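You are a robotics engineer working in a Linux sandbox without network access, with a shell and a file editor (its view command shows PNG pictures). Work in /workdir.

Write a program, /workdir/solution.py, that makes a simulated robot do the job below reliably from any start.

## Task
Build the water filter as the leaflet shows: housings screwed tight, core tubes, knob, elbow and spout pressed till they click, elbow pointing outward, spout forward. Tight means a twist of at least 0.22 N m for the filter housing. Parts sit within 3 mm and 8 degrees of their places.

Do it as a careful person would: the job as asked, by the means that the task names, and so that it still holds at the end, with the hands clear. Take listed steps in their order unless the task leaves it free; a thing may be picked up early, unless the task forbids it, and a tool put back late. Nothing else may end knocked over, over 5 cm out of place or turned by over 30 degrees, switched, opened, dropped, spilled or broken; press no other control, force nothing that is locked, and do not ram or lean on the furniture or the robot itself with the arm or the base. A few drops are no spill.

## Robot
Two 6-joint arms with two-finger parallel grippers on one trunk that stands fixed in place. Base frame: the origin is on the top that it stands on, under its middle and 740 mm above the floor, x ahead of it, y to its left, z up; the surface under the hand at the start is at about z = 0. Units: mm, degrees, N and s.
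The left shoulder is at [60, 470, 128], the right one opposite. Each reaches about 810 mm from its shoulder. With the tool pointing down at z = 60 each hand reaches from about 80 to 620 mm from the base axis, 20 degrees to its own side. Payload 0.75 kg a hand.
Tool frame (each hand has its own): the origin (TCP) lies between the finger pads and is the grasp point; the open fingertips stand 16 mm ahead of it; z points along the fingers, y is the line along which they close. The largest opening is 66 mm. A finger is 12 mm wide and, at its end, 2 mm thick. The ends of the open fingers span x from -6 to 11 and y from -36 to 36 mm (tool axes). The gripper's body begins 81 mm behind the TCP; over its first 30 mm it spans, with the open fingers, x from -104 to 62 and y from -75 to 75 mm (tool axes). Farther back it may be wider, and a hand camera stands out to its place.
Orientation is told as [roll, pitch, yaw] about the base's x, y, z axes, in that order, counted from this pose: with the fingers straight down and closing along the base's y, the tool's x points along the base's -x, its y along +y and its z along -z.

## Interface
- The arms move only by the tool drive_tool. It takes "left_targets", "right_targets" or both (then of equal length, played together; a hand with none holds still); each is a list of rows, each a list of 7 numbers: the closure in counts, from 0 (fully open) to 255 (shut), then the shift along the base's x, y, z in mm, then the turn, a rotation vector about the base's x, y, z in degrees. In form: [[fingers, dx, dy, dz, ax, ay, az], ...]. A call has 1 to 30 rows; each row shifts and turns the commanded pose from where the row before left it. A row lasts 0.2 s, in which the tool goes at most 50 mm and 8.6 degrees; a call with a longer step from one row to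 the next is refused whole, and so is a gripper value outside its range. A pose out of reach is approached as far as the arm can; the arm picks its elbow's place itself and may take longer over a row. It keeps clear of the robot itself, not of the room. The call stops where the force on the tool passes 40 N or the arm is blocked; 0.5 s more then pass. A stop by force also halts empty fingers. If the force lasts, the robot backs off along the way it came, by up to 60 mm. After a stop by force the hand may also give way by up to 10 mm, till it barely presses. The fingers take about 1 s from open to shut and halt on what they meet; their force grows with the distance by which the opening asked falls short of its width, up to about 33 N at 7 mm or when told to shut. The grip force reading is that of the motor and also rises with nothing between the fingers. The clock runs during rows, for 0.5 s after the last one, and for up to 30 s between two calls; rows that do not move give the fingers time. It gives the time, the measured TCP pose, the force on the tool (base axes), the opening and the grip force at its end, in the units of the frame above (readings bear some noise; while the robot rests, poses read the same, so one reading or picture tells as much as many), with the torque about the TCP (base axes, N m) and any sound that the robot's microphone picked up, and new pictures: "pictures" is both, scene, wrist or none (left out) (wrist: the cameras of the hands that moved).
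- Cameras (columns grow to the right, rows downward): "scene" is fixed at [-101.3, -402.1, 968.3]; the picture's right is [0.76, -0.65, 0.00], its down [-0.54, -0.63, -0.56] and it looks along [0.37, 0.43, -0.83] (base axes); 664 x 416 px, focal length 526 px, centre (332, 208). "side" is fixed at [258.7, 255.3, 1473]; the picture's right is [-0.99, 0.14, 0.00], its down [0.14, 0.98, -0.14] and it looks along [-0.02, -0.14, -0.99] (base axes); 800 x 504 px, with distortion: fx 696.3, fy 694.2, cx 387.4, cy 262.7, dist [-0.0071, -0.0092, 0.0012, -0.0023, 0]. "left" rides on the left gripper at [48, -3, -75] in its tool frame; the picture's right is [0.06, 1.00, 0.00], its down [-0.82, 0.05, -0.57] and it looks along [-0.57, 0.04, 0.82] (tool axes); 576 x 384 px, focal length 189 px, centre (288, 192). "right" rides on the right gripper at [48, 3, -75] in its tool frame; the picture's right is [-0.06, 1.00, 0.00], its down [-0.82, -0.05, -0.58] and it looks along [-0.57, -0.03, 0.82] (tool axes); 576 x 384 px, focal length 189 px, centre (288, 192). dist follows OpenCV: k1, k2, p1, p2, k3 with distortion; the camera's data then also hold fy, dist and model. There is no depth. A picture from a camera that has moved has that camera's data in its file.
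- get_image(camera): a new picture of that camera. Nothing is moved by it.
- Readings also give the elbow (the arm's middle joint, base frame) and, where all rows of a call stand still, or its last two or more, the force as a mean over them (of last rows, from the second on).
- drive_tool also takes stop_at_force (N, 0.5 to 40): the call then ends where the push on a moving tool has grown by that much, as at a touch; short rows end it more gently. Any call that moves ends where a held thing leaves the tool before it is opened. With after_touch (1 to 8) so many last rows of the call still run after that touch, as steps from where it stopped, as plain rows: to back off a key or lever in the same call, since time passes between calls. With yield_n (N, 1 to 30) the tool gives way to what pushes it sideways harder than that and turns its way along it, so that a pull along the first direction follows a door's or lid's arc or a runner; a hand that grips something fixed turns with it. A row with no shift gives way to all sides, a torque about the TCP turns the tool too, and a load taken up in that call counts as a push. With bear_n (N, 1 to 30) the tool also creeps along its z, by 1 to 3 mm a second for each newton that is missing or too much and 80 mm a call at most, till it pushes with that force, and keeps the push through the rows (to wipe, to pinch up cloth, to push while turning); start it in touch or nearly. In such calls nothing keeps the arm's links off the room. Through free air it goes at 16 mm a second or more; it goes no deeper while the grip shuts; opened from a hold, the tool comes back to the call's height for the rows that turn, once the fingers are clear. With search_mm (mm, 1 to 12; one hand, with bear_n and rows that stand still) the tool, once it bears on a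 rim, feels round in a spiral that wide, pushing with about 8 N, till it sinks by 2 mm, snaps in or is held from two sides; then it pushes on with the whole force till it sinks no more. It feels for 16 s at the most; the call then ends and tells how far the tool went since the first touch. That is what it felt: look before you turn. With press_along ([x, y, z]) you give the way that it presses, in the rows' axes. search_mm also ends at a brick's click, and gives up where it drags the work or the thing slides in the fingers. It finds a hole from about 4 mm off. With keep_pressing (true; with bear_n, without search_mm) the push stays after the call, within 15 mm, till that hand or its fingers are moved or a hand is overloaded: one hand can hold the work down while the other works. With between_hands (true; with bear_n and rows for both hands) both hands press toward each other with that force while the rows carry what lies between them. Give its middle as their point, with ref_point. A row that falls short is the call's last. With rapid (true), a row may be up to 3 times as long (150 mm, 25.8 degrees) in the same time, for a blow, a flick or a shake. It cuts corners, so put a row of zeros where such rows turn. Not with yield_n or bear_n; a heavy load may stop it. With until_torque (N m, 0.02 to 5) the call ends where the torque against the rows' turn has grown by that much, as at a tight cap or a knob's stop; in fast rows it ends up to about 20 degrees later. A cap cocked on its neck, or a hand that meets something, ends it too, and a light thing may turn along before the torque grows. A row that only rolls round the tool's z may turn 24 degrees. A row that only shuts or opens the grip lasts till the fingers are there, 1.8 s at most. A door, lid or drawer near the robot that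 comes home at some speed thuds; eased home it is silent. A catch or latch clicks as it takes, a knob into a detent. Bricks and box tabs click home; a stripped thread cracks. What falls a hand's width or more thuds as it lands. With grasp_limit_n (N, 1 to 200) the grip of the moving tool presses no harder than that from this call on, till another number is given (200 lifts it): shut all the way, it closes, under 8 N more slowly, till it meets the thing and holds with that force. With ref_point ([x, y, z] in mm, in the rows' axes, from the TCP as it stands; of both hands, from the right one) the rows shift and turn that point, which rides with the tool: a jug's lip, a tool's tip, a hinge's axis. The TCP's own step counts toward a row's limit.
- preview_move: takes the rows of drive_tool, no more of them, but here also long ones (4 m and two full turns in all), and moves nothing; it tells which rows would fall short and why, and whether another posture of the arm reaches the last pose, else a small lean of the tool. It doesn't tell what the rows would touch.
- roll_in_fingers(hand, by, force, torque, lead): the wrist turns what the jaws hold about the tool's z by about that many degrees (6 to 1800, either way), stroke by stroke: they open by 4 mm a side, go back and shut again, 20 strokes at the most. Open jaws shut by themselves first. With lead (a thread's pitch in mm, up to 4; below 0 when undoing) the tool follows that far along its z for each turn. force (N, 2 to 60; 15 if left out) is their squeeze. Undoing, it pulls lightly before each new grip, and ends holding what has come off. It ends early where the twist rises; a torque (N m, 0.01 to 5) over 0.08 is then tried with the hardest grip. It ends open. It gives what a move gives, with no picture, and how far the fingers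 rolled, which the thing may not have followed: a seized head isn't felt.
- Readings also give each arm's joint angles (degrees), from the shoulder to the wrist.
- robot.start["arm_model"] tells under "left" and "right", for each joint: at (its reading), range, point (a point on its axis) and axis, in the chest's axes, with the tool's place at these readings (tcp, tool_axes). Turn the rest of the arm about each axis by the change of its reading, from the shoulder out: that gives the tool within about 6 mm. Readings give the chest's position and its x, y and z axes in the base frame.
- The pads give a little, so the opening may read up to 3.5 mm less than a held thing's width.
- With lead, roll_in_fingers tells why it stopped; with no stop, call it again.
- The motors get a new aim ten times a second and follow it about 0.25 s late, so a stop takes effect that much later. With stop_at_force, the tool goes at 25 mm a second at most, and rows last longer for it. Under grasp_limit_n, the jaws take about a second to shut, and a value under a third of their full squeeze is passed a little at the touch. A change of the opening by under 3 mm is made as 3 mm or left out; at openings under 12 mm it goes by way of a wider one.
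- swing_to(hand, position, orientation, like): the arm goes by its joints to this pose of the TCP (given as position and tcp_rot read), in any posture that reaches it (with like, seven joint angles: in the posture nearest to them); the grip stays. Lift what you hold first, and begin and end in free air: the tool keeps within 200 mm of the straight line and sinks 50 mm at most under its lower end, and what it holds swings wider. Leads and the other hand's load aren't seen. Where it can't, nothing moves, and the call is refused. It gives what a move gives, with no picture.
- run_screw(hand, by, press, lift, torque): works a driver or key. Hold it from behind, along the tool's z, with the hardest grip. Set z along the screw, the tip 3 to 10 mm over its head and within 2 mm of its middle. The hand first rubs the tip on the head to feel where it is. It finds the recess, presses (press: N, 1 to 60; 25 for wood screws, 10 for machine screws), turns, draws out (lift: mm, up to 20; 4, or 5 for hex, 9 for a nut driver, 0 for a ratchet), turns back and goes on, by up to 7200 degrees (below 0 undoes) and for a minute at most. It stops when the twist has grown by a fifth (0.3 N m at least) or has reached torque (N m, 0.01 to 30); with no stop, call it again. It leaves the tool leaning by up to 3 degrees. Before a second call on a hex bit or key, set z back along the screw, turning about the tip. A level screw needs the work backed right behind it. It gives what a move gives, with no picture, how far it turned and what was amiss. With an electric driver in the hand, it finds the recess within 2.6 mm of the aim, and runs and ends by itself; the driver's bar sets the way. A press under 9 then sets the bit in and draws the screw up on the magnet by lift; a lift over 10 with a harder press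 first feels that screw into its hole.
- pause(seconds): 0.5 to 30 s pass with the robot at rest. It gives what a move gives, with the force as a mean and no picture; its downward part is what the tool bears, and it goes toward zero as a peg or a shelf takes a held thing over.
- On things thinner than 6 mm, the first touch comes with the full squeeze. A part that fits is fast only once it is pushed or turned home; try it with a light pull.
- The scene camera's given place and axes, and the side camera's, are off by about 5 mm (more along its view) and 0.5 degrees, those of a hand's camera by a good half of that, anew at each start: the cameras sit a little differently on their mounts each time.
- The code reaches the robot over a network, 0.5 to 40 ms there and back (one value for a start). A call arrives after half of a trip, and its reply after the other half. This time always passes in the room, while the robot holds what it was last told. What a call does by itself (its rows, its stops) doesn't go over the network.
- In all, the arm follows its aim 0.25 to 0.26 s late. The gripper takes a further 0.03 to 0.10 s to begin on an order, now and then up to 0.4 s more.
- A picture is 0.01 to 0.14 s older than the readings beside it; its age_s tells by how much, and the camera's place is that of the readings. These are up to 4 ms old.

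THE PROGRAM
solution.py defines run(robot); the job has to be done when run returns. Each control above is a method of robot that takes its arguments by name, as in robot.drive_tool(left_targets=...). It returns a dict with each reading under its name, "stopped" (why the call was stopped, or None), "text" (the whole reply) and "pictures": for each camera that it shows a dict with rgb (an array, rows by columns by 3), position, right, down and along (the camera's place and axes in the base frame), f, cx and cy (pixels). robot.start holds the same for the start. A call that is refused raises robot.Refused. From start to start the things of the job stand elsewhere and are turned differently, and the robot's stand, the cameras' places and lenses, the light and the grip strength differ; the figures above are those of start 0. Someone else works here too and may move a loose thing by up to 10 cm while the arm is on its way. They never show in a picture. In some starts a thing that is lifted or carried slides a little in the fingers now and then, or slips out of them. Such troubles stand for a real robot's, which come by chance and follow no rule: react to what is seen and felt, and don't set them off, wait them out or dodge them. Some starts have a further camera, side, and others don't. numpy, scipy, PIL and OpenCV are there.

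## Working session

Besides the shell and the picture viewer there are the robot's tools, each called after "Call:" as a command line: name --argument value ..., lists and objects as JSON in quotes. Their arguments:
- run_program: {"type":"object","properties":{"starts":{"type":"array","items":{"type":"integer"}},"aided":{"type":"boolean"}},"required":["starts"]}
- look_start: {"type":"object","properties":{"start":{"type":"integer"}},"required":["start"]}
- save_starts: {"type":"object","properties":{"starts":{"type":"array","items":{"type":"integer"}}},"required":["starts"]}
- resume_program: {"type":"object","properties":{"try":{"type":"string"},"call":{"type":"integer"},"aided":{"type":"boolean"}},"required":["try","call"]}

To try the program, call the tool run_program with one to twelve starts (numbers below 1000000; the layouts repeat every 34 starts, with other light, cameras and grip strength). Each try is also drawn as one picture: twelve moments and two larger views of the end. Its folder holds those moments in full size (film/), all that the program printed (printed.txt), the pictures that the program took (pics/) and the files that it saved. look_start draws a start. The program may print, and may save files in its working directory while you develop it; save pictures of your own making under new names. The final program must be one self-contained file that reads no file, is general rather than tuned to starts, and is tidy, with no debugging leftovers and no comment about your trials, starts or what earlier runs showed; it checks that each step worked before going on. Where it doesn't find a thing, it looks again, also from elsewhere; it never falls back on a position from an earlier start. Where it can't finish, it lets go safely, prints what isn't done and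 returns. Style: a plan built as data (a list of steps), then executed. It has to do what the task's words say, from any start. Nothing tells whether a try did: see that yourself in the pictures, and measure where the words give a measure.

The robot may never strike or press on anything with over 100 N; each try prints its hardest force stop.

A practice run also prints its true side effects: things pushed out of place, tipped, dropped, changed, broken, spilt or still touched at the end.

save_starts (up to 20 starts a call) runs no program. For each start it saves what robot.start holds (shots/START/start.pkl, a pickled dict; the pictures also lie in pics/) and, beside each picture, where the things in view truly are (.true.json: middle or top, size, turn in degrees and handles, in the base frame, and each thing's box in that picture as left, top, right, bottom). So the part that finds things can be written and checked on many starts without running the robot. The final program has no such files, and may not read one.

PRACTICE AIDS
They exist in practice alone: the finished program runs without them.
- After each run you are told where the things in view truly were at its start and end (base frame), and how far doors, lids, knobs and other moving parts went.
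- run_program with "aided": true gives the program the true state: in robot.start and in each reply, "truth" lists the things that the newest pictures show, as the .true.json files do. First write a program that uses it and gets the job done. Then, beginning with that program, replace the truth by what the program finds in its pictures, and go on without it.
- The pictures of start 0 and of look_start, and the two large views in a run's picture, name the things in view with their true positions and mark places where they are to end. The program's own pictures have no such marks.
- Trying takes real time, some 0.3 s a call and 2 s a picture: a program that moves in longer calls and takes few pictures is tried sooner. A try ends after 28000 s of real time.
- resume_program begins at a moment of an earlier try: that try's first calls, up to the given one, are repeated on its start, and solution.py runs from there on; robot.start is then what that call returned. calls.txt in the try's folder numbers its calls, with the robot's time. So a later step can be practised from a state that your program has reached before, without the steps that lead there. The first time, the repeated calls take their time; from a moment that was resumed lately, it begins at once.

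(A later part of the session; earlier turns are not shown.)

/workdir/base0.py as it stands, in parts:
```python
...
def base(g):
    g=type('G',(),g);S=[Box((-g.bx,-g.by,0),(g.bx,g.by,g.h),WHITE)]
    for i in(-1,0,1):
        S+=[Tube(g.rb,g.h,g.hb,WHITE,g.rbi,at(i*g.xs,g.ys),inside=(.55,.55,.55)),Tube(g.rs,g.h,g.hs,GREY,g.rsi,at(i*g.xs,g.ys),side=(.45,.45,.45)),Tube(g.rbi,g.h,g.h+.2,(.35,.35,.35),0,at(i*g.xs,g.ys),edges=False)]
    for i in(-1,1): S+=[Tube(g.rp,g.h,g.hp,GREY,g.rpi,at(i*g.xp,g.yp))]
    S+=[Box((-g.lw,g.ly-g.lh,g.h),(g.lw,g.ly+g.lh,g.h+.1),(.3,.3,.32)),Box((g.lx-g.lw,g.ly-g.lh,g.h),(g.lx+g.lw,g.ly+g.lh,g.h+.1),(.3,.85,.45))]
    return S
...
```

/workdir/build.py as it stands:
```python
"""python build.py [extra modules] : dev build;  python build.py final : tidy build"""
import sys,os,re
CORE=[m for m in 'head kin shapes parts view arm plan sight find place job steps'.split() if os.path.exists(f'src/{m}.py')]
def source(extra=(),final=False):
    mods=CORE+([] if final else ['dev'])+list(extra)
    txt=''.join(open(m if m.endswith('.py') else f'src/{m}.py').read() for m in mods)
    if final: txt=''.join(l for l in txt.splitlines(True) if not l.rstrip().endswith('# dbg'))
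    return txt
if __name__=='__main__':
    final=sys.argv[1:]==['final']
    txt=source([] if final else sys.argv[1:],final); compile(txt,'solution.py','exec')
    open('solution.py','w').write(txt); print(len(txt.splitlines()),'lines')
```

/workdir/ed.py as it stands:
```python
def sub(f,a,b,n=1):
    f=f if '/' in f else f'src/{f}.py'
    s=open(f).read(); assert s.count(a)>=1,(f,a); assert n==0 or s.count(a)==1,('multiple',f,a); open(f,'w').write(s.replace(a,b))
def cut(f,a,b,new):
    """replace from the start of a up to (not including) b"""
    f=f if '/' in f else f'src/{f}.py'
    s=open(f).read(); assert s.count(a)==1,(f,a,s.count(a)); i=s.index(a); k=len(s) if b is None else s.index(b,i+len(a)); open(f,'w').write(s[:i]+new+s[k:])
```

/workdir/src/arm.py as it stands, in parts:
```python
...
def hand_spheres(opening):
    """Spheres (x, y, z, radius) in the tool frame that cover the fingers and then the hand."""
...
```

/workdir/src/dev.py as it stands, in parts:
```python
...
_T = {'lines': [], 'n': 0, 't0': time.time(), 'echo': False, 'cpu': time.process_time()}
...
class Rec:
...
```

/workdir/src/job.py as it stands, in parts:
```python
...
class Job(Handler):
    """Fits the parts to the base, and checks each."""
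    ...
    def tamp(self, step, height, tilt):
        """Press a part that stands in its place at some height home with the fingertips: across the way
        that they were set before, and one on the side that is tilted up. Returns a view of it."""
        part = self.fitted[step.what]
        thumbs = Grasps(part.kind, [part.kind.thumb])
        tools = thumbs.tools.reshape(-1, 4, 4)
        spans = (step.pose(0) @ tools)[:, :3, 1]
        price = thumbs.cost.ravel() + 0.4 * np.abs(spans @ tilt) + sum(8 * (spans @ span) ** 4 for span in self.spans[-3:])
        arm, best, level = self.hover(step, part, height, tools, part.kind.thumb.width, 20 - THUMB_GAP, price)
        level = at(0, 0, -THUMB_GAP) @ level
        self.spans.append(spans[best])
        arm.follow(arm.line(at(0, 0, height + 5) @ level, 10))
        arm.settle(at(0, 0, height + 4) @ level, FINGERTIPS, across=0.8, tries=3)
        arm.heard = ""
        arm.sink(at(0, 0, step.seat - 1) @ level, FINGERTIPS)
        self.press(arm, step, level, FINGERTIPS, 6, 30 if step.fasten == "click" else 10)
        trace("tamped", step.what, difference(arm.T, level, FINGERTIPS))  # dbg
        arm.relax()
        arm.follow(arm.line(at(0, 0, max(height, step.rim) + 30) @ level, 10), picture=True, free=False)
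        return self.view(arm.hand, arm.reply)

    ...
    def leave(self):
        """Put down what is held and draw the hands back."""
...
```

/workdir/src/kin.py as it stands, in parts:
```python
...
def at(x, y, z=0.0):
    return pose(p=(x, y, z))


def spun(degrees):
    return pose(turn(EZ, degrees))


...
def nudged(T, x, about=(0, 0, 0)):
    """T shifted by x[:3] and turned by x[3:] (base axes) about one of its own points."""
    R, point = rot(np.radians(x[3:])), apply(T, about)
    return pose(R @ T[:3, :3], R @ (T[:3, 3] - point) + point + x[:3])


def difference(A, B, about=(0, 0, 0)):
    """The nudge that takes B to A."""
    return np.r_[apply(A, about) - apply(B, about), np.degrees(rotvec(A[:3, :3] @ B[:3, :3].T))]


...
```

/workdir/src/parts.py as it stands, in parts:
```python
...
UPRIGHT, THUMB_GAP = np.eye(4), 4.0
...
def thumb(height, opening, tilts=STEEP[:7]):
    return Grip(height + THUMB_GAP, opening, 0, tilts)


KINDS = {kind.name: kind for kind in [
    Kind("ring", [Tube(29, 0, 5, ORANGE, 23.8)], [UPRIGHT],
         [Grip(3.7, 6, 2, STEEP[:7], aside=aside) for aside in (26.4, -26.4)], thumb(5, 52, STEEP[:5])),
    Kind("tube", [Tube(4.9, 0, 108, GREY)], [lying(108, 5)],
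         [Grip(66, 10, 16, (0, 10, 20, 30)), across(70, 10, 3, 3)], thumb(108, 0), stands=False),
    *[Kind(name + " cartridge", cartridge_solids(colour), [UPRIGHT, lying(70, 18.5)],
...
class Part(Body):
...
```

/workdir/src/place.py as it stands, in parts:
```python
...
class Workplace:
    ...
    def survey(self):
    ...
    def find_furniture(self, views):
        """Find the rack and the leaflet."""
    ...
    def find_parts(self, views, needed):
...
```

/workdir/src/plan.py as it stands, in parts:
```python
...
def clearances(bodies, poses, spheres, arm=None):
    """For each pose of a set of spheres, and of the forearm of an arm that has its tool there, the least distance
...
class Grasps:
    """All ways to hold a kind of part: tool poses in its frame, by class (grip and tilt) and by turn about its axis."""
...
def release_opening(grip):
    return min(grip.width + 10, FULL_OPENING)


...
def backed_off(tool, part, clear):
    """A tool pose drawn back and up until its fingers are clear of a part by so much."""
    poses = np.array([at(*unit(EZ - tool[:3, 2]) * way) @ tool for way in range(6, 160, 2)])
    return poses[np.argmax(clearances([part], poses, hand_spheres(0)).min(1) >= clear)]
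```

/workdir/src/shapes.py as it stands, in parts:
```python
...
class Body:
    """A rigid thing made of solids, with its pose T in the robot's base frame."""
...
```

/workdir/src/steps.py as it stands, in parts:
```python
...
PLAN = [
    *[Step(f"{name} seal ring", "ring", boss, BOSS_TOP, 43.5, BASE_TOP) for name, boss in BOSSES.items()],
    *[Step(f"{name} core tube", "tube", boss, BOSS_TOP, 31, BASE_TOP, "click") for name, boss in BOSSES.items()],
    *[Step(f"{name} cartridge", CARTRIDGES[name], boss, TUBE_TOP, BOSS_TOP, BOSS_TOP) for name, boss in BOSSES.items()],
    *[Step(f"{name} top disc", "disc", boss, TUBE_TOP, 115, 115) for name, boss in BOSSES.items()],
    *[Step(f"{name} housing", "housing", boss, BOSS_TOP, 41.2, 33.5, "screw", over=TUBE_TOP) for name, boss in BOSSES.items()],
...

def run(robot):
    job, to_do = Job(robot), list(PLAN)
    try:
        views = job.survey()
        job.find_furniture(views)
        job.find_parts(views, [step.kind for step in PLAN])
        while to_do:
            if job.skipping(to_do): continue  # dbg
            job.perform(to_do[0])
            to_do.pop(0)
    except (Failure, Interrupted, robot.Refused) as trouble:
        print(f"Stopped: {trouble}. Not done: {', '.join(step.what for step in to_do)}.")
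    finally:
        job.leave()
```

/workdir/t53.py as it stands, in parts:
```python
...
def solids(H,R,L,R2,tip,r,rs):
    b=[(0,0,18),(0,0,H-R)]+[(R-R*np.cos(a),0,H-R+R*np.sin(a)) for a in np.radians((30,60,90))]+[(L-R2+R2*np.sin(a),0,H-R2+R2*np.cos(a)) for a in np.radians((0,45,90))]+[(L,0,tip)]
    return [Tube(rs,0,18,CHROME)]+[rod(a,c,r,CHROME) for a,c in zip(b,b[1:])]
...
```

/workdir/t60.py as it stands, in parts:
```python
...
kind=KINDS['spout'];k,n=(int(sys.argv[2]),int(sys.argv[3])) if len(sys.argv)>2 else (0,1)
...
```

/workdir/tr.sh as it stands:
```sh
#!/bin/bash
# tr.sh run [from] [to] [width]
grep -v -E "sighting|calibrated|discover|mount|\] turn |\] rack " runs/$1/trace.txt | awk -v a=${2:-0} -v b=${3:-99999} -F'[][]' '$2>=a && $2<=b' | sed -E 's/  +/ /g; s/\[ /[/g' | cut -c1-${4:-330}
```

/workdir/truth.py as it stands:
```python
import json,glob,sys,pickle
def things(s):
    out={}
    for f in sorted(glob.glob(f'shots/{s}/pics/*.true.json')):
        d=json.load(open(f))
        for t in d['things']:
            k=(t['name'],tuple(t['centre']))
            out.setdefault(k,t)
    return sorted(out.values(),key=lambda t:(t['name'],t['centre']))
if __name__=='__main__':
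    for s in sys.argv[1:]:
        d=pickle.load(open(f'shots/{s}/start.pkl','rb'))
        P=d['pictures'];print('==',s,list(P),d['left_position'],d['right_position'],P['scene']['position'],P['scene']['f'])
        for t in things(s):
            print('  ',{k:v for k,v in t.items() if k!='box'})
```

```bash
cd /workdir && python - <<'E'
from ed import *
sub('job',"part.kind.thumb.width, 20 - THUMB_GAP, price)","part.kind.thumb.width, 16, price)")
E
cat t60.py; (timeout 570 python t60.py near 0 2 > v/a.txt 2>&1 & timeout 570 python t60.py near 1 2 > v/b.txt 2>&1; wait; cat v/a.txt v/b.txt | cut -c1-200)
```

```text
"""spout finder on the recorded episodes: t60.py near|survey [k mod n]"""
exec(open('lab.py').read());exec(open('spset.py').read())
kind=KINDS['spout'];k,n=(int(sys.argv[2]),int(sys.argv[3])) if len(sys.argv)>2 else (0,1)
NEAR[-3]=('019_start3',range(869,873),None,(633,-275))
def show(p,T):
    if T is None: return ''
    return f"err {np.linalg.norm(apply(p.T,p.centre)-apply(T,p.centre)):.1f} ax {angle(p.T[:3,2],T[:3,2]):.0f} x {angle(p.T[:3,0],T[:3,0]):.0f}"
if sys.argv[1]=='near':
    for run,calls,tr,pt in NEAR[k::n]:
        j,V=load_near(run,calls);T=spout_after(run,tr) if isinstance(tr,int) else None
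        point=np.array(pt,float) if pt else apply(T,Part(kind).centre)[:2]
        print('##',run,calls,tr,point)
        for m in range(2,len(V)+1):
            t=time.time();o=Overhead(V[:m],(point-200,point+200));o.explain(j.things()+j.fixtures)
            P=j.discover(o,kind,1,0.2,fallen=True);j.parts=[p for p in j.parts if p not in P]
            print('  ',m,_T['lines'][-1].split('spout')[1][:130],*[(p.T[:3,3].round(1),round(p.T[2,2],2),show(p,T)) for p in P],f'{time.time()-t:.0f}s',flush=True)
else:
    for run,tr in list(SURVEYS.items())[k::n]:
        j,V=load_survey(run);T=None if tr is None else spout_after(run,tr);j.parts=[p for p in j.parts if p.name!='spout']
        t=time.time();o=Overhead(V);o.explain([j.base,j.rack,j.leaflet]+j.fixtures);o.explain_surroundings();o.explain(j.parts)
        P=j.discover(o,kind,1,0.2)
        print(run,_T['lines'][-1].split('spout')[1][:150],*[show(p,T) for p in P],None if T is None else apply(T,Part(kind).centre).round(),f'{time.time()-t:.0f}s',flush=True)
## 019_start4 range(765, 770) stand [131.5 149.5]
   2  [(0.73, 136, 157, 57), (0.21, 175, 157, 25)] [0.73 0.21 0.18 0.18 0.17 0.13 0.05] (array([137.8, 150.7,   0. ]), np.float64(1.0), '') 2s
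   3  [(0.75, 135, 157, 57)] [0.75 0.28 0.2  0.17 0.15 0.14 0.13 0.1 ] (array([137.2, 150.6,   0. ]), np.float64(1.0), '') 2s
   4  [(0.74, 136, 157, 57)] [0.74 0.19 0.17 0.16 0.15 0.14 0.14 0.13] (array([137.2, 150.7,   0. ]), np.float64(1.0), '') 3s
   5  [(0.75, 136, 157, 57)] [0.75 0.19 0.19 0.17 0.16 0.14 0.14 0.13] (array([137.2, 150.7,   0. ]), np.float64(1.0), '') 3s
## 019_start3 range(713, 716) 738 [443.2  -15.58]
   2  [(0.55, 440, -21, 21), (0.28, 437, -54, 57)] [0.55 0.5  0.28 0.15 0.15 0.09 0.08 0.08] (array([416.1, -71.3,  31.8]), np.float64(-0.17), 'err 7.0 ax 0 x 17') 1s
## 019_start3 range(767, 770) 769 [231.6  221.93]
   2  [(0.7, 232, 220, 17)] [ 0.7   0.66  0.41  0.05  0.04 -0.02] (array([204.7, 170.4,  22.6]), np.float64(-0.11), 'err 4.9 ax 3 x 19') 1s
## 019_start18 range(742, 746) 745 [549.47 383.43]
   2  [(0.48, 546, 383, 24)] [0.48 0.33 0.2  0.18 0.18 0.17 0.17 0.11] (array([514.3, 339.2,  42.7]), np.float64(-0.32), 'err 13.5 ax 14 x 4') 2s
   3  [(0.42, 551, 378, 12)] [0.42 0.4  0.22 0.18 0.15 0.13 0.12 0.05] (array([525.8, 327.3,  18.4]), np.float64(-0.12), 'err 5.5 ax 6 x 6') 2s
   4  [(0.55, 551, 384, 16)] [0.55 0.5  0.21 0.19 0.18 0.16 0.16 0.12] (array([520.9, 337. ,  28.2]), np.float64(-0.22), 'err 5.1 ax 7 x 2') 3s
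## 019_start4 range(713, 718) None [457.  68.]
   2  [(0.22, 466, 91, 31)] [ 0.22  0.17  0.14  0.13  0.13  0.07  0.05 -0.05] (array([464.4, 143.7,  53. ]), np.float64(-0.39), '') 1s
   3  [] [ 0.05 -0.05 -0.05 -0.05 -0.05 -0.07 -0.07 -0.08] 0s
   4  [] [ 0.08  0.05  0.05  0.01 -0.04 -0.05 -0.05 -0.06] 1s
   5  [] [ 0.14  0.12  0.1   0.09  0.08  0.04 -0.03 -0.04] 1s
## 019_start4 range(798, 802) None [458. -24.]
   2  [] [0.16 0.12 0.11 0.07 0.07 0.06 0.06 0.05] 1s
   3  [] [0.16 0.12 0.11 0.08 0.07 0.06 0.06 0.05] 1s
   4  [(0.38, 456, 179, 23), (0.29, 574, -199, 38)] [0.38 0.29 0.2  0.18 0.16 0.15 0.1  0.08] (array([450.1, 124.5,  40.6]), np.float64(-0.32), '') 2s
## 019_start18 range(716, 720) None [ 629. -188.]
   2  [(0.29, 697, -285, 23), (0.26, 624, -239, 34)] [0.29 0.26 0.25 0.22 0.16 0.15 0.11 0.08] (array([ 750.7, -304.4,   18.3]), np.float64(0.09), '') 1s
   3  [(0.3, 618, -302, 14), (0.26, 623, -237, 26)] [0.3  0.26 0.16 0.16 0.15 0.07 0.06 0.04] (array([ 607.5, -246.8,   22.4]), np.float64(-0.16), '') 2s
   4  [(0.3, 618, -302, 14), (0.26, 623, -237, 26)] [0.3  0.26 0.16 0.16 0.15 0.07 0.06 0.06] (array([ 607.5, -246.8,   22.4]), np.float64(-0.16), '') 2s
## 019_start3 range(848, 853) stand [436.  -2.]
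   2  [(0.71, 448, -80, 57), (0.35, 477, -37, 28)] [0.71 0.35 0.29 0.22 0.22 0.2  0.16 0.15] (array([448.7, -86.2,   0. ]), np.float64(1.0), '') 2s
   3  [(0.74, 448, -80, 57), (0.52, 363, 196, 14), (0.34, 433, 199, 12), (0.21, 478, -40, 12)] [0.74 0.52 0.37 0.34 0.3  0.28 0.27 0.27 (array([448.8, -86.2,   0. ]), np.float64(1.0), '') 4s
   4  [(0.77, 448, -80, 57), (0.52, 363, 196, 14), (0.27, 483, -39, 12), (0.2, 431, 196, 12)] [0.77 0.52 0.37 0.28 0.27 0.27 0.25 0.2 ] (array([448.8, -86.1,   0. ]), np.float64(1.0), '') 4s
   5  [(0.75, 449, -80, 57), (0.52, 363, 196, 14), (0.2, 431, 196, 12)] [0.75 0.52 0.37 0.28 0.27 0.21 0.2  0.19] (array([448.9, -86. ,   0. ]), np.float64(1.0), '') 4s
## 019_start3 range(735, 739) 738 [443.2  -15.58]
   2  [(0.43, 390, -173, 21)] [0.43 0.37 0.33 0.18 0.17 0.17 0.14 0.14] (array([ 369.3, -120.1,   16.4]), np.float64(0.05), 'err 166.3 ax 121 x 59') 2s
   3  [(0.2, 447, 42, 57)] [0.2  0.2  0.19 0.14 0.11 0.09 0.09 0.07] (array([441.2,  42.5,  -0. ]), np.float64(1.0), 'err 70.4 ax 100 x 146') 2s
   4  [(0.24, 487, 12, 18)] [0.24 0.23 0.2  0.2  0.19 0.19 0.14 0.11] (array([438.5,  42.4,  21.7]), np.float64(-0.09), 'err 51.9 ax 83 x 96') 2s
## 019_start11 range(759, 761) 760 [451.64 232.98]
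   2  [(0.66, 451, 231, 16)] [0.66 0.57 0.41 0.23 0.2  0.19 0.12 0.11] (array([447.3, 174.3,  20.3]), np.float64(-0.07), 'err 2.7 ax 9 x 9') 2s
## 019_start4 range(718, 720) 727 [534.62 382.36]
   2  [(0.55, 532, 382, 14)] [0.55 0.5  0.49 0.29 0.25 0.18 0.15 0.15] (array([475.9, 375.6,  21.8]), np.float64(-0.16), 'err 2.9 ax 1 x 22') 2s
## 019_start4 range(773, 777) None [407. 244.]
   2  [(0.41, 468, 211, 40), (0.29, 461, 150, 12)] [0.41 0.29 0.29 0.21 0.21 0.2  0.16 0.11] (array([472.4, 158.5,  19.7]), np.float64(0.35), '') 1s
   3  [(0.29, 461, 150, 12), (0.26, 458, 234, 12)] [0.29 0.29 0.26 0.25 0.2  0.2  0.19 0.16] (array([463.3,  93.2,  18.5]), np.float64(-0.12), '') 2s
   4  [(0.3, 461, 150, 12), (0.29, 455, 204, 57)] [0.3  0.29 0.29 0.21 0.2  0.19 0.17 0.16] (array([463.3,  93.3,  18.5]), np.float64(-0.12), '') 2s
## 019_start3 range(869, 873) None [ 633. -275.]
   2  [(0.45, 613, -357, 17), (0.43, 616, -300, 20)] [0.45 0.43 0.43 0.22 0.19 0.18 0.17 0.14] (array([ 606.2, -300.3,   22.1]), np.float64(-0.07), '') 1s
   3  [(0.48, 448, -101, 57), (0.33, 621, -294, 21)] [0.48 0.33 0.26 0.2  0.17 0.14 0.13 0.12] (array([ 446.8, -107.4,    0. ]), np.float64(1.0), '') 2s
   4  [(0.48, 448, -101, 57), (0.36, 618, -299, 15)] [0.48 0.36 0.35 0.17 0.14 0.13 0.13 0.11] (array([ 446.8, -107.4,    0. ]), np.float64(1.0), '') 3s
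## 019_start11 range(723, 727) None [ 629. -221.]
   2  [(0.33, 680, -175, 23), (0.31, 705, -120, 21)] [0.33 0.31 0.16 0.16 0.15 0.13 0.13 0.1 ] (array([ 733.8, -157.4,   16.2]), np.float64(0.14), '') 2s
   3  [(0.31, 619, -223, 37), (0.25, 612, -292, 19)] [0.31 0.25 0.23 0.19 0.17 0.17 0.16 0.14] (array([ 627. , -171.4,   14.7]), np.float64(0.42), '') 2s
   4  [(0.34, 622, -220, 37), (0.25, 612, -292, 19)] [0.34 0.25 0.23 0.19 0.14 0.13 0.13 0.12] (array([ 628.7, -166. ,   20.5]), np.float64(0.31), '') 2s
```

```bash
cd /workdir && python - <<'E'
from ed import *
sub('dev','''def run(robot):
    rec = Rec(robot)
    try: main(rec)
''','''def tell_truth(robot):
    if 'truth' not in robot.start: return
    seen = {}
    for cam in robot.start['pictures']:
        t = robot.get_image(camera=cam)['truth']
        for x in (t['things'] if isinstance(t, dict) else t):
            if isinstance(x, dict) and any(k in x.get('name', '') for k in ('base', 'spout', 'elbow', 'knob')): seen[x['name']] = (x['centre'][2], x['yaw'], x['tilt'])
    print('TRUTH', seen)
def run(robot):
    rec = Rec(robot)
    try: main(rec); tell_truth(rec)
''')
E
cat > only2.py <<'E'


def main(robot):
    job = Job(robot)
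    views = job.survey()
    job.find_furniture(views)
    job.find_parts(views, [step.kind for step in PLAN])
    plain, err = job.see_turn, 22 * (1 if int(job.base.T[0, 3]) % 2 else -1)
    def wrong(part):
        T = plain(part)
        return None if T is None else T @ spun(err)
    job.see_turn = wrong
    to_do = [s for s in PLAN if s.kind in ('spout',)]
    while to_do: job.skipping(to_do)
    job.leave()
    print('err', err, *[l[:120] for l in _T['lines'] if 'squared' in l or 'pressed' in l or 'hover' in l], sep='\n')
E
python build.py only2.py
```

```text
2518 lines
```

Call:
run_program --starts '[2,4,6,23,10,33]' --aided true

```text
start 2: the program ran to its end; ended at 213 s after 86 calls; force stops 1, the hardest at 51 N; side effects: none; picture: runs/023_start2/film.png
truly, at the start (base frame, mm): filter base middle [308.0, 10.0, 29.0], turned -90.0 degrees; seal ring middle [278.0, 332.0, 19.0], turned -90.0 degrees; white cartridge middle [108.0, -163.0, 35.0], turned -164.0 degrees; top disc middle [586.0, 259.0, 8.0], turned -104.0 degrees; seal ring middle [373.0, 332.0, 19.0], turned -90.0 degrees; black cartridge middle [438.0, -363.0, 35.0], turned 57.0 degrees; top disc middle [416.0, 71.0, 8.0], turned -17.0 degrees; seal ring middle [468.0, 332.0, 19.0], turned -90.0 degrees; green cartridge middle [486.0, -274.0, 35.0], turned 163.0 degrees; top disc middle [185.0, -13.0, 8.0], turned 28.0 degrees; inlet strainer middle [364.0, -385.0, 9.0], turned -155.0 degrees; check valve middle [224.0, -185.0, 9.0], turned 159.0 degrees; core tube middle [263.0, 245.0, 62.0], turned -90.0 degrees; filter housing middle [178.0, -348.0, 28.0], turned 132.0 degrees; core tube middle [318.0, 245.0, 62.0], turned -90.0 degrees; filter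 housing middle [349.0, -264.0, 28.0], turned 98.0 degrees
truly, at the end (base frame, mm): filter base middle [308.0, 10.0, 29.0], turned -90.0 degrees; seal ring middle [278.0, 332.0, 19.0], turned -90.0 degrees; white cartridge middle [108.0, -163.0, 35.0], turned -164.0 degrees; top disc middle [586.0, 259.0, 8.0], turned -104.0 degrees; seal ring middle [373.0, 332.0, 19.0], turned -90.0 degrees; black cartridge middle [438.0, -363.0, 35.0], turned 57.0 degrees; top disc middle [416.0, 71.0, 8.0], turned -17.0 degrees; seal ring middle [468.0, 332.0, 19.0], turned -90.0 degrees; green cartridge middle [486.0, -274.0, 35.0], turned 163.0 degrees; top disc middle [185.0, -13.0, 8.0], turned 28.0 degrees; inlet strainer middle [364.0, -385.0, 9.0], turned -155.0 degrees; check valve middle [224.0, -185.0, 9.0], turned 159.0 degrees; core tube middle [263.0, 245.0, 62.0], turned -90.0 degrees; filter housing middle [178.0, -348.0, 28.0], turned 132.0 degrees; core tube middle [318.0, 245.0, 62.0], turned -90.0 degrees; filter housing middle [349.0, -264.0, 28.0], turned 98.0 degrees
TROUBLE 37 spout stopped in row 2 (left hand): the force on the tool passed its limit a
err
-22
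[74] hover right 0.06 9
[77] squared 8.80 [-0.69  0.13 49.33 -0.14  0.39  0.2 ] [4.3, 4.6, 8.7] [-0.2, 0.18, 0.06]
[78] pressed 6 [-0.6   0.34 48.03  0.06  0.28  0.11] [6.1, 9.3, 23.3] heard: snap
TRUTH {'filter base': (29.0, -90.0, 0)}
calls 86 real 233 cpu 33

start 4: the program ran to its end; ended at 250 s after 111 calls; force stops 0; side effects: none; picture: runs/023_start4/film.png
truly, at the start (base frame, mm): filter base middle [253.0, 17.0, 29.0], turned -98.0 degrees; seal ring middle [228.0, 332.0, 19.0], turned -90.0 degrees; white cartridge middle [384.0, -119.0, 35.0], turned 75.0 degrees; top disc middle [508.0, 287.0, 8.0], turned 82.0 degrees; seal ring middle [323.0, 332.0, 19.0], turned -90.0 degrees; black cartridge middle [410.0, -206.0, 35.0], turned 30.0 degrees; top disc middle [407.0, 61.0, 8.0], turned 162.0 degrees; seal ring middle [418.0, 332.0, 19.0], turned -90.0 degrees; green cartridge middle [49.0, -147.0, 35.0], turned 77.0 degrees; top disc middle [306.0, -200.0, 8.0], turned 156.0 degrees; inlet strainer middle [87.0, -25.0, 9.0], turned -72.0 degrees; check valve middle [142.0, -206.0, 9.0], turned 116.0 degrees; core tube middle [213.0, 245.0, 62.0], turned -90.0 degrees; filter housing middle [123.0, -286.0, 28.0], turned 103.0 degrees; core tube middle [268.0, 245.0, 62.0], turned -90.0 degrees; filter housing middle [509.0, -298.0, 28.0], turned 88.0 degrees
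truly, at the end (base frame, mm): filter base middle [253.0, 17.0, 29.0], turned -98.0 degrees; seal ring middle [228.0, 332.0, 19.0], turned -90.0 degrees; white cartridge middle [384.0, -119.0, 35.0], turned 75.0 degrees; top disc middle [508.0, 287.0, 8.0], turned 82.0 degrees; seal ring middle [323.0, 332.0, 19.0], turned -90.0 degrees; black cartridge middle [410.0, -206.0, 35.0], turned 30.0 degrees; top disc middle [407.0, 61.0, 8.0], turned 162.0 degrees; seal ring middle [418.0, 332.0, 19.0], turned -90.0 degrees; green cartridge middle [49.0, -147.0, 35.0], turned 77.0 degrees; top disc middle [306.0, -200.0, 8.0], turned 156.0 degrees; inlet strainer middle [87.0, -25.0, 9.0], turned -72.0 degrees; check valve middle [142.0, -206.0, 9.0], turned 116.0 degrees; core tube middle [213.0, 245.0, 62.0], turned -90.0 degrees; filter housing middle [123.0, -286.0, 28.0], turned 103.0 degrees; core tube middle [268.0, 245.0, 62.0], turned -90.0 degrees; filter housing middle [509.0, -298.0, 28.0], turned 88.0 degrees
err
22
[82] hover right 0.10 9
[87] squared 8.80 [-0.23  1.15 53.01  0.47  0.06 -0.07] [1.5, 1.8, 0.5] [-0.05, -0.13, -0.01]
[88] pressed 6 [-0.73  0.95 51.61  0.17  0.09  0.02] [0.6, 1.8, 13.2] 
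[89] pressed 6 [-1.23  0.94 51.31  0.07  0.1   0.12] [2.4, 5.4, 17.5] 
[90] pressed 10 [-1.42  1.24 50.81  0.27  0.08  0.12] [0.3, 1.4, 20.7] 
[91] pressed 14 [-1.52  0.35 49.62  0.09  0.19  0.31] [-0.9, 1.1, 24.7] 
[92] pressed 18 [-1.8  -0.6  39.7  -0.98  0.78  0.06] [1.2, 5.2, 22.9] 
[95] hover right 1.32 23
[104] pressed 6 [ 0.36 -0.14 51.46 -0.11 -0.35  0.15] [2.2, 4.3, 17.0] heard: snap
TRUTH {'filter base': (29.0, -98.0, 0)}
calls 111 real 305 cpu 35

start 6: the program ran to its end; ended at 248 s after 109 calls; force stops 0; side effects: none; picture: runs/023_start6/film.png
truly, at the start (base frame, mm): filter base middle [236.0, -53.0, 29.0], turned 2.0 degrees; seal ring middle [243.0, 334.0, 19.0], turned -98.0 degrees; white cartridge middle [301.0, -172.0, 35.0], turned 84.0 degrees; top disc middle [270.0, 116.0, 8.0], turned 55.0 degrees; seal ring middle [337.0, 321.0, 19.0], turned -98.0 degrees; black cartridge middle [462.0, -108.0, 35.0], turned -110.0 degrees; top disc middle [419.0, 137.0, 8.0], turned -82.0 degrees; seal ring middle [432.0, 308.0, 19.0], turned -98.0 degrees; green cartridge middle [379.0, -266.0, 35.0], turned -138.0 degrees; top disc middle [379.0, 64.0, 8.0], turned -23.0 degrees; inlet strainer middle [213.0, 111.0, 9.0], turned 54.0 degrees; check valve middle [449.0, -332.0, 9.0], turned -163.0 degrees; core tube middle [217.0, 250.0, 62.0], turned -98.0 degrees; filter housing middle [177.0, -258.0, 28.0], turned -158.0 degrees; core tube middle [271.0, 242.0, 62.0], turned -98.0 degrees; filter housing middle [333.0, -352.0, 28.0], turned 176.0 degrees
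truly, at the end (base frame, mm): filter base middle [236.0, -53.0, 29.0], turned 2.0 degrees; seal ring middle [243.0, 334.0, 19.0], turned -98.0 degrees; white cartridge middle [301.0, -172.0, 35.0], turned 84.0 degrees; top disc middle [270.0, 116.0, 8.0], turned 55.0 degrees; seal ring middle [337.0, 321.0, 19.0], turned -98.0 degrees; black cartridge middle [462.0, -108.0, 35.0], turned -110.0 degrees; top disc middle [419.0, 137.0, 8.0], turned -82.0 degrees; seal ring middle [432.0, 308.0, 19.0], turned -98.0 degrees; green cartridge middle [379.0, -266.0, 35.0], turned -138.0 degrees; top disc middle [379.0, 64.0, 8.0], turned -23.0 degrees; inlet strainer middle [213.0, 111.0, 9.0], turned 54.0 degrees; check valve middle [449.0, -332.0, 9.0], turned -163.0 degrees; core tube middle [217.0, 250.0, 62.0], turned -98.0 degrees; filter housing middle [177.0, -258.0, 28.0], turned -158.0 degrees; core tube middle [271.0, 242.0, 62.0], turned -98.0 degrees; filter housing middle [333.0, -352.0, 28.0], turned 176.0 degrees
err
22
[78] hover right 0.42 12
[85] squared 9.10 [ 0.62  0.27 53.48  0.17 -0.11  0.35] [-2.6, -4.1, -0.1] [-0.17, 0.08, 0.04]
[86] pressed 6 [-0.09 -1.22 51.44 -0.22  0.1  -0.18] [3.0, 2.7, 16.0] 
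[87] pressed 6 [-0.28 -1.02 50.25 -0.13 -0.01  0.17] [7.2, 8.6, 20.0] 
[88] pressed 10 [-0.2  -4.08 41.86 -1.42  0.34 -0.23] [2.8, 3.6, 17.3] 
[91] hover left 1.14 2
[101] pressed 6 [-0.01  0.25 51.37  0.13  0.29  0.24] [6.9, -9.4, 16.4] 
[102] pressed 10 [-0.21  0.38 50.86  0.33  0.11 -0.22] [7.0, -11.6, 21.3] heard: snap
TRUTH {'filter base': (29.0, 2.0, 0)}
calls 109 real 302 cpu 36

start 23: the program ran to its end; ended at 1019 s after 290 calls; force stops 0; side effects: none; picture: runs/023_start23/film.png
truly, at the start (base frame, mm): filter base middle [142.0, 13.0, 29.0], turned 90.0 degrees; seal ring middle [154.0, 333.0, 19.0], turned -92.0 degrees; white cartridge middle [208.0, -244.0, 35.0], turned -32.0 degrees; top disc middle [265.0, 53.0, 8.0], turned 136.0 degrees; seal ring middle [249.0, 330.0, 19.0], turned -92.0 degrees; black cartridge middle [487.0, -109.0, 35.0], turned 8.0 degrees; top disc middle [341.0, 46.0, 8.0], turned -79.0 degrees; seal ring middle [344.0, 327.0, 19.0], turned -92.0 degrees; green cartridge middle [406.0, -151.0, 35.0], turned -156.0 degrees; top disc middle [457.0, -30.0, 8.0], turned -43.0 degrees; inlet strainer middle [238.0, -338.0, 9.0], turned -172.0 degrees; check valve middle [158.0, -342.0, 9.0], turned -90.0 degrees; core tube middle [136.0, 246.0, 62.0], turned -92.0 degrees; filter housing middle [491.0, -283.0, 28.0], turned 174.0 degrees; core tube middle [191.0, 245.0, 62.0], turned -92.0 degrees; filter housing middle [348.0, -341.0, 28.0], turned 132.0 degrees
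truly, at the end (base frame, mm): filter base middle [142.0, 13.0, 29.0], turned 90.0 degrees; seal ring middle [154.0, 333.0, 19.0], turned -92.0 degrees; white cartridge middle [208.0, -244.0, 35.0], turned -32.0 degrees; top disc middle [265.0, 53.0, 8.0], turned 136.0 degrees; seal ring middle [249.0, 330.0, 19.0], turned -92.0 degrees; black cartridge middle [487.0, -109.0, 35.0], turned 8.0 degrees; top disc middle [341.0, 46.0, 8.0], turned -79.0 degrees; seal ring middle [344.0, 327.0, 19.0], turned -92.0 degrees; green cartridge middle [406.0, -151.0, 35.0], turned -156.0 degrees; top disc middle [457.0, -30.0, 8.0], turned -43.0 degrees; inlet strainer middle [238.0, -338.0, 9.0], turned -172.0 degrees; check valve middle [158.0, -342.0, 9.0], turned -90.0 degrees; core tube middle [136.0, 246.0, 62.0], turned -92.0 degrees; filter housing middle [491.0, -283.0, 28.0], turned 174.0 degrees; core tube middle [191.0, 245.0, 62.0], turned -92.0 degrees; filter housing middle [348.0, -341.0, 28.0], turned 132.0 degrees
TROUBLE 74 spout the spout does not point the right way
TROUBLE 137 spout no spout is to be seen
TROUBLE 156 spout no spout is to be seen
TROUBLE 176 spout no spout is to be seen
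TROUBLE 207 spout no spout is to be seen
TROUBLE 259 spout no spout is to be seen
TROUBLE 283 spout no spout is to be seen
NOT DONE spout no spout is to be seen
err
22
[69] hover left 0.12 0
[74] squared 0.00 [-0.73 -0.57 51.09  0.19 -0.09 -0.14] [0.3, -1.7, 4.7] [0.24, 0.14, 0.0]
TRUTH {'filter base': (29.0, 90.0, 0)}
calls 290 real 965 cpu 178

start 10: the program ran to its end; ended at 176 s after 67 calls; force stops 0; side effects: none; picture: runs/023_start10/film.png
truly, at the start (base frame, mm): filter base middle [239.0, 105.0, 29.0], turned -80.0 degrees; seal ring middle [278.0, 432.0, 19.0], turned -90.0 degrees; white cartridge middle [328.0, -126.0, 35.0], turned 14.0 degrees; top disc middle [510.0, 524.0, 8.0], turned -51.0 degrees; seal ring middle [373.0, 432.0, 19.0], turned -90.0 degrees; black cartridge middle [418.0, 155.0, 35.0], turned 179.0 degrees; top disc middle [476.0, -32.0, 8.0], turned -50.0 degrees; seal ring middle [468.0, 432.0, 19.0], turned -90.0 degrees; green cartridge middle [463.0, 82.0, 35.0], turned 124.0 degrees; top disc middle [384.0, -9.0, 8.0], turned -86.0 degrees; inlet strainer middle [457.0, 233.0, 9.0], turned 54.0 degrees; check valve middle [503.0, 233.0, 9.0], turned -119.0 degrees; core tube middle [263.0, 345.0, 62.0], turned -90.0 degrees; filter housing middle [120.0, -181.0, 28.0], turned -152.0 degrees; core tube middle [318.0, 345.0, 62.0], turned -90.0 degrees; filter housing middle [370.0, -229.0, 28.0], turned -138.0 degrees
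truly, at the end (base frame, mm): filter base middle [239.0, 105.0, 29.0], turned -80.0 degrees; seal ring middle [278.0, 432.0, 19.0], turned -90.0 degrees; white cartridge middle [328.0, -126.0, 35.0], turned 14.0 degrees; top disc middle [510.0, 524.0, 8.0], turned -51.0 degrees; seal ring middle [373.0, 432.0, 19.0], turned -90.0 degrees; black cartridge middle [418.0, 155.0, 35.0], turned 179.0 degrees; top disc middle [476.0, -32.0, 8.0], turned -50.0 degrees; seal ring middle [468.0, 432.0, 19.0], turned -90.0 degrees; green cartridge middle [463.0, 82.0, 35.0], turned 124.0 degrees; top disc middle [384.0, -9.0, 8.0], turned -86.0 degrees; inlet strainer middle [457.0, 233.0, 9.0], turned 54.0 degrees; check valve middle [503.0, 233.0, 9.0], turned -119.0 degrees; core tube middle [263.0, 345.0, 62.0], turned -90.0 degrees; filter housing middle [120.0, -181.0, 28.0], turned -152.0 degrees; core tube middle [318.0, 345.0, 62.0], turned -90.0 degrees; filter housing middle [370.0, -229.0, 28.0], turned -138.0 degrees
err
22
[51] hover right 0.06 9
[57] squared 9.10 [ 0.28 -0.25 54.09  0.07 -0.17 -0.06] [-3.0, -8.6, 0.5] [0.22, -0.18, 0.02]
[58] pressed 6 [-0.61 -1.36 53.03 -0.28  0.19 -0.07] [-1.5, -2.8, 11.5] 
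[59] pressed 10 [ 0.57 -0.05 51.48  0.17 -0.15  0.05] [3.8, 8.5, 24.6] heard: snap
TRUTH {'filter base': (29.0, -80.0, 0)}
calls 67 real 219 cpu 33

start 33: the program ran to its end; ended at 390 s after 158 calls; force stops 0; side effects: none; picture: runs/023_start33/film.png
truly, at the start (base frame, mm): filter base middle [306.0, -22.0, 29.0], turned -89.0 degrees; seal ring middle [262.0, 309.0, 19.0], turned -90.0 degrees; white cartridge middle [178.0, 87.0, 35.0], turned 23.0 degrees; top disc middle [187.0, 448.0, 8.0], turned 99.0 degrees; seal ring middle [357.0, 309.0, 19.0], turned -90.0 degrees; black cartridge middle [488.0, -212.0, 35.0], turned -161.0 degrees; top disc middle [376.0, 469.0, 8.0], turned -108.0 degrees; seal ring middle [452.0, 309.0, 19.0], turned -90.0 degrees; green cartridge middle [159.0, -173.0, 35.0], turned -54.0 degrees; top disc middle [425.0, -88.0, 8.0], turned -126.0 degrees; inlet strainer middle [420.0, -34.0, 9.0], turned -74.0 degrees; check valve middle [504.0, 12.0, 9.0], turned -157.0 degrees; core tube middle [248.0, 222.0, 62.0], turned -90.0 degrees; filter housing middle [338.0, -320.0, 28.0], turned 25.0 degrees; core tube middle [303.0, 222.0, 62.0], turned -90.0 degrees; filter housing middle [130.0, -324.0, 28.0], turned 134.0 degrees
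truly, at the end (base frame, mm): filter base middle [306.0, -22.0, 29.0], turned -89.0 degrees; seal ring middle [262.0, 309.0, 19.0], turned -90.0 degrees; white cartridge middle [178.0, 87.0, 35.0], turned 23.0 degrees; top disc middle [187.0, 448.0, 8.0], turned 99.0 degrees; seal ring middle [357.0, 309.0, 19.0], turned -90.0 degrees; black cartridge middle [488.0, -212.0, 35.0], turned -161.0 degrees; top disc middle [376.0, 469.0, 8.0], turned -108.0 degrees; seal ring middle [452.0, 309.0, 19.0], turned -90.0 degrees; green cartridge middle [159.0, -173.0, 35.0], turned -54.0 degrees; top disc middle [425.0, -88.0, 8.0], turned -126.0 degrees; inlet strainer middle [420.0, -34.0, 9.0], turned -74.0 degrees; check valve middle [504.0, 12.0, 9.0], turned -157.0 degrees; core tube middle [248.0, 222.0, 62.0], turned -90.0 degrees; filter housing middle [338.0, -320.0, 28.0], turned 25.0 degrees; core tube middle [303.0, 222.0, 62.0], turned -90.0 degrees; filter housing middle [130.0, -324.0, 28.0], turned 134.0 degrees
TROUBLE 75 spout stopped in row 6 (right hand): the held thing left the tool; the comma
err
22
[133] hover right 0.05 9
[138] squared 8.90 [-0.77 -1.34 49.44 -0.31  0.12 -0.13] [2.0, 1.7, 0.1] [0.22, -0.21, 0.05]
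[139] pressed 6 [-0.29  0.74 48.46  0.28 -0.01 -0.24] [0.8, 3.2, 19.5] 
[140] pressed 10 [-2.3  -2.11 44.23 -0.88  0.84 -0.15] [-1.2, 0.7, 15.2] 
[143] hover right 1.48 19
[151] pressed 6 [ 0.89  0.47 51.2   0.02 -0.39  0.16] [8.3, 7.1, 17.9] heard: snap
TRUTH {'filter base': (29.0, -89.0, 0)}
calls 158 real 414 cpu 69
```

```bash
cd /workdir && ./tr.sh 023_start23 40 84 170 | grep -v -E "settle|resync"; ./tr.sh 023_start2 30 44 170 | grep -v -E "resync"; cat sh.py; python sh.py 023_start23 52,55,56,57,69,70,71,76,77 3 0.8
```

```text
[40] sink [1.26 1.03 3.03 0.31 -0.31 -0.05] [-10.2, 5.9, 3.1]
[41] sink [1.63 0.57 2.85 0.09 -0.2 0.21] [11.0, -4.5, 4.8]
[42] sink [1.69 0.41 2.85 0.01 -0.25 0.29] [8.1, -3.7, 5.5]
[43] sink [2.87 -0.57 2.62 -0.52 -0.08 0.79] [14.9, -5.1, 7.4]
[43] stood [2.87 -0.57 -2.38 -0.52 -0.08 0.79]
[45] opened [-0.11 0.09 0.1 ]
[47] see_turn 0.51 0.49 2.94 [4.23 2.44 0.07]
[48] see_turn 0.61 0.34 2.47 [1.19 4.24 0.04]
[48] choose spout right 1.72 11 30 5 [438.91 59.09 0. ] None
[50] confirm spout 0.67 [3.04 -1.04 0.09 -0.4 -0.46 -0. ] [0.67 0.66] 
[51] confirm spout 0.64 [0.98 0.79 1.37 -0.2 -0.3 -0. ] [0.64 0.63] 
[54] gripped 34.00 33.20 [0.48 -0.28 1.34 -0.87 1.11 0.81]
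[55] held spout 34.00 0.50 [0.31 -0.13 -0.31 0.16 0.26 -0.1 ] 0.57 [1.73 -0.08 -2.5 0.06 1.49 -0.04]
[56] held spout 34.00 0.70 [1.14 0.13 -1.08 0.08 -0.69 -0.05] 0.73 [1.68 0.19 -2.68 0.06 1.61 -0.04]
[56] base 239 311 [1.19 -0.31 2.24 -0.97 -0.44 0.05]
[61] sink [1.19 0.75 7.34 0.18 -0.52 -0.82] [1.5, 11.8, 1.2]
[62] sink [-0.67 0.83 6.81 0.17 -0.16 -0.49] [0.2, -3.0, -1.6]
[63] sink [-0.77 2.19 7.41 0.58 -0.17 -0.46] [-0.3, 6.6, 1.5]
[64] sink [-0.19 2.18 5.88 0.63 -0.44 -0.35] [-0.7, 10.6, 3.8]
[65] sink [0.73 0.6 0.95 0.73 -0.41 -0.76] [1.0, -1.9, -6.8]
[66] sink [0.35 0.36 0.34 0.73 -0.05 -0.44] [1.4, 13.1, -1.3]
[66] enter spout [0.35 0.36 51.84 0.73 -0.05 -0.44]
[68] opened [-0.1 0. 0.2]
[69] hover left 0.12 0
[71] base 607 679 [-2.14 1.06 0.36 0.32 0.59 0.02]
[74] squared 0.00 [-0.73 -0.57 51.09 0.19 -0.09 -0.14] [0.3, -1.7, 4.7] [0.24, 0.14, 0.0]
[74] TROUBLE spout the spout does not point the right way
[79] see_turn 0.52 0.42 -49.44 [-0.61 -14.82 0.03]
[80] see_turn 0.39 0.34 -122.45 [-24.35 -22.16 0.02]
[82] see_turn 0.28 0.28 -122.78 [-24.45 -22.24 0.25]
[84] leaning 0.35 [-0.14 -0.99 -0.08 222.04 73.91 21.15]
[84] leaning 0.36 [-0.85 0.44 -0.29 336.9 32.08 27.61]
[31] STEP spout
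[32] choose spout left 14.81 70 60 18 [179.95 179.28 19. ] [0. 0. 1. 180. 165. 0.]
[34] confirm spout 0.62 [0.65 -0.64 0.1 0.01 -0.01 -0.7 ] [0.62 0.62] 
[35] confirm spout 0.64 [0.13 -0.27 -0.24 0.15 -0.03 -0.01] [0.64 0.64] 
[35] settle 0 [0.39 -2.37 -0.86 0.04 0.33 -0.06]
[36] settle 1 [-0.84 -1.87 -0.75 0.27 0.61 -0.49]
[37] TOLD stopped in row 2 (left hand): the force on the tool passed its limit at 51 N (the readings are from after the stop); the commanded pose is now the measured one
[37] TROUBLE spout stopped in row 2 (left hand): the force on the tool passed its limit at 51 N (the readings are from after the stop); the commanded pose is now the meas
[40] choose spout left 18.80 70 60 18 [180.04 178.37 19. ] [0. 0. 1. 180. 165. 0.]
[41] confirm spout 0.64 [-0.29 0.59 0.15 0.02 -0.01 0.09] [0.64 0.64] 
[42] confirm spout 0.58 [0.4 0.14 -0.12 -0.08 0.02 -0.62] [0.58 0.58] 
[42] settle 0 [1.41 0.31 -0.91 -0.16 -0.32 -1.14]
[43] settle 1 [1.05 0.29 -0.88 0.06 -0.05 -0.67]
[44] gripped 8.80 27.30 [-0.44 0.78 -0.73 0.44 -0.1 -1.26]
"""python sh.py run call,call,... [cols] [scale] [crop]"""
exec(open('lab.py').read())
R=Replay(rundir(sys.argv[1]));calls=[int(c) for c in sys.argv[2].split(',')]
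F=[(i,f) for c in calls for (i,cam),f in R.files.items() if i==c]
crop=eval(sys.argv[5]) if len(sys.argv)>5 else None
ims=[cv2.imread(f) for i,f in F];ims=[np.clip(im*(150/np.percentile(im,70)),0,255).astype('uint8') for im in ims]
mont(ims,labels=[str(i) for i,f in F],cols=int(sys.argv[3]) if len(sys.argv)>3 else 4,scale=float(sys.argv[4]) if len(sys.argv)>4 else 1,gain=1,crop=crop)
```

View /workdir/v/a.png

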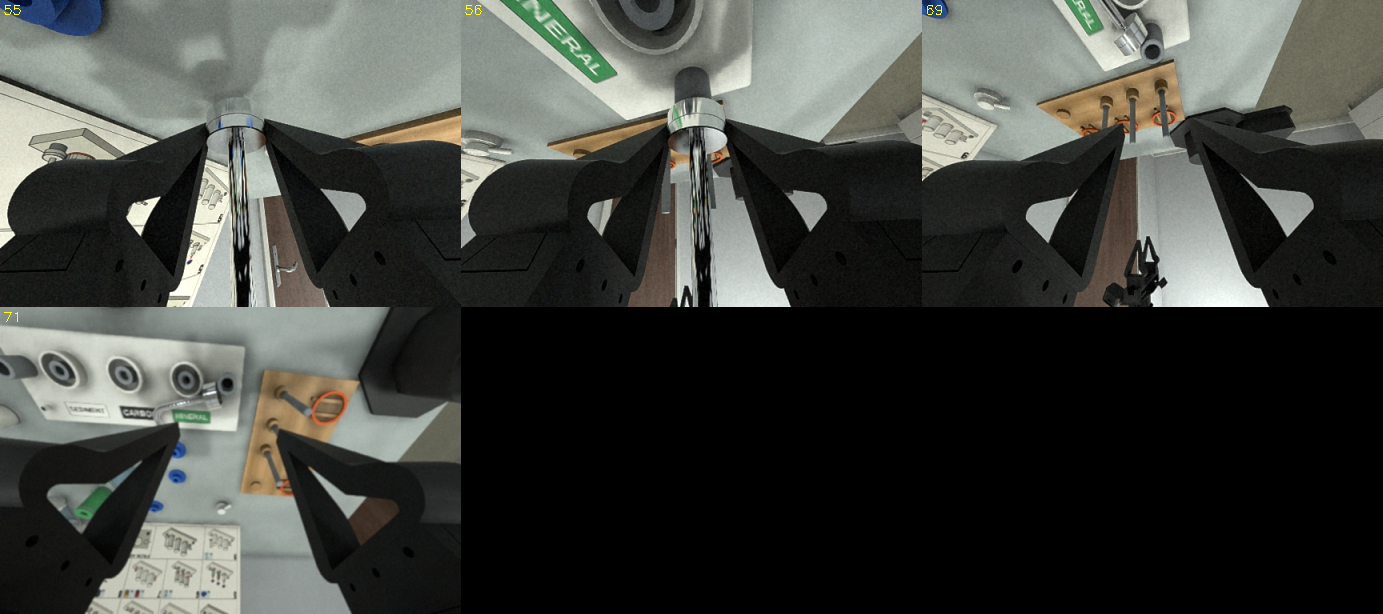

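```bash
cd /workdir && cat > t68.py <<'E'
exec(open('lab.py').read())
kind=KINDS['spout'];G=Grasps(kind,kind.grips);p=Part(kind,at(0,0,500))
for row,(g,t) in enumerate(G.classes):
    if g.lying: continue
    out=[]
    for k in range(24):
        if not np.isfinite(G.cost[row,k]): continue
        tool=p.T@G.tools[row,k];b=backed_off(tool,p,22);d=difference(b,tool);P=np.array([nudged(tool,d*s) for s in np.linspace(0,1,12)])
        hook=lambda e:clearances([Body('h',kind.solids[2:],p.T@spun(e))],P,hand_spheres(release_opening(g))).min()
        out.append(f"{k}:"+'/'.join(f"{hook(e):.0f}" for e in(-25,0,25)))
    print(g.height,t,*out)
E
python t68.py
```

```text
11 30 0:14/14/14 1:15/14/14 2:15/15/14 3:15/15/14 4:9/15/15 5:-3/15/15 19:15/15/-3 20:15/15/9 21:14/15/15 22:14/15/15 23:14/14/15
11 40 0:21/21/21 1:21/21/21 2:20/21/21 3:20/20/21 4:19/20/21 5:10/19/20 6:1/17/20 7:-6/7/19 17:19/7/-6 18:20/17/1 19:20/19/10 20:21/20/19 21:21/20/20 22:21/21/20 23:21/21/21
11 50 0:25/25/25 1:25/25/25 2:25/25/25 3:25/25/25 4:25/25/25 5:22/25/25 6:11/25/25 7:1/18/25 8:-5/8/25 9:2/-1/15 15:15/-1/2 16:25/8/-5 17:25/18/1 18:25/25/11 19:25/25/22 20:25/25/25 21:25/25/25 22:25/25/25 23:25/25/25
33 30 0:9/9/9 1:9/9/9 2:9/9/9 3:9/9/9 4:5/9/9 5:-3/8/9 19:9/8/-3 20:9/9/5 21:9/9/9 22:9/9/9 23:9/9/9
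33 40 0:14/14/14 1:14/14/14 2:14/14/14 3:14/14/14 4:14/14/14 5:5/14/14 6:-3/12/14 18:14/12/-3 19:14/14/5 20:14/14/14 21:14/14/14 22:14/14/14 23:14/14/14
33 50 0:18/18/18 1:18/18/18 2:18/18/18 3:18/18/18 4:18/18/18 5:15/18/18 6:4/18/18 18:18/18/4 19:18/18/15 20:18/18/18 21:18/18/18 22:18/18/18 23:18/18/18
85 0 0:-2/5/-2 11:4/3/-4 12:1/5/1 13:-4/3/4
85 10 0:1/5/1 1:-3/4/4 12:-1/5/-1 23:4/4/-3
85 -10 0:-3/5/-3 11:4/4/-0 12:2/5/2 13:-0/4/4
85 20 0:3/5/3 1:-0/4/5 12:-4/5/-4 23:5/4/-0
85 -20 10:5/3/-1 11:5/4/1 12:3/5/3 13:1/4/5 14:-1/3/5
85 30 0:4/5/4 1:2/4/5 12:-5/5/-5 23:5/4/2
85 -30 10:5/3/-0 11:5/4/2 12:3/5/3 13:2/4/5 14:-0/3/5
85 40 0:4/5/4 1:2/5/5 2:1/4/5 22:5/4/1 23:5/5/2
85 -40 8:3/-0/-3 9:4/1/-1 10:5/3/0 11:5/4/2 12:4/5/4 13:2/4/5 14:0/3/5 15:-1/1/4 16:-3/-0/3
```

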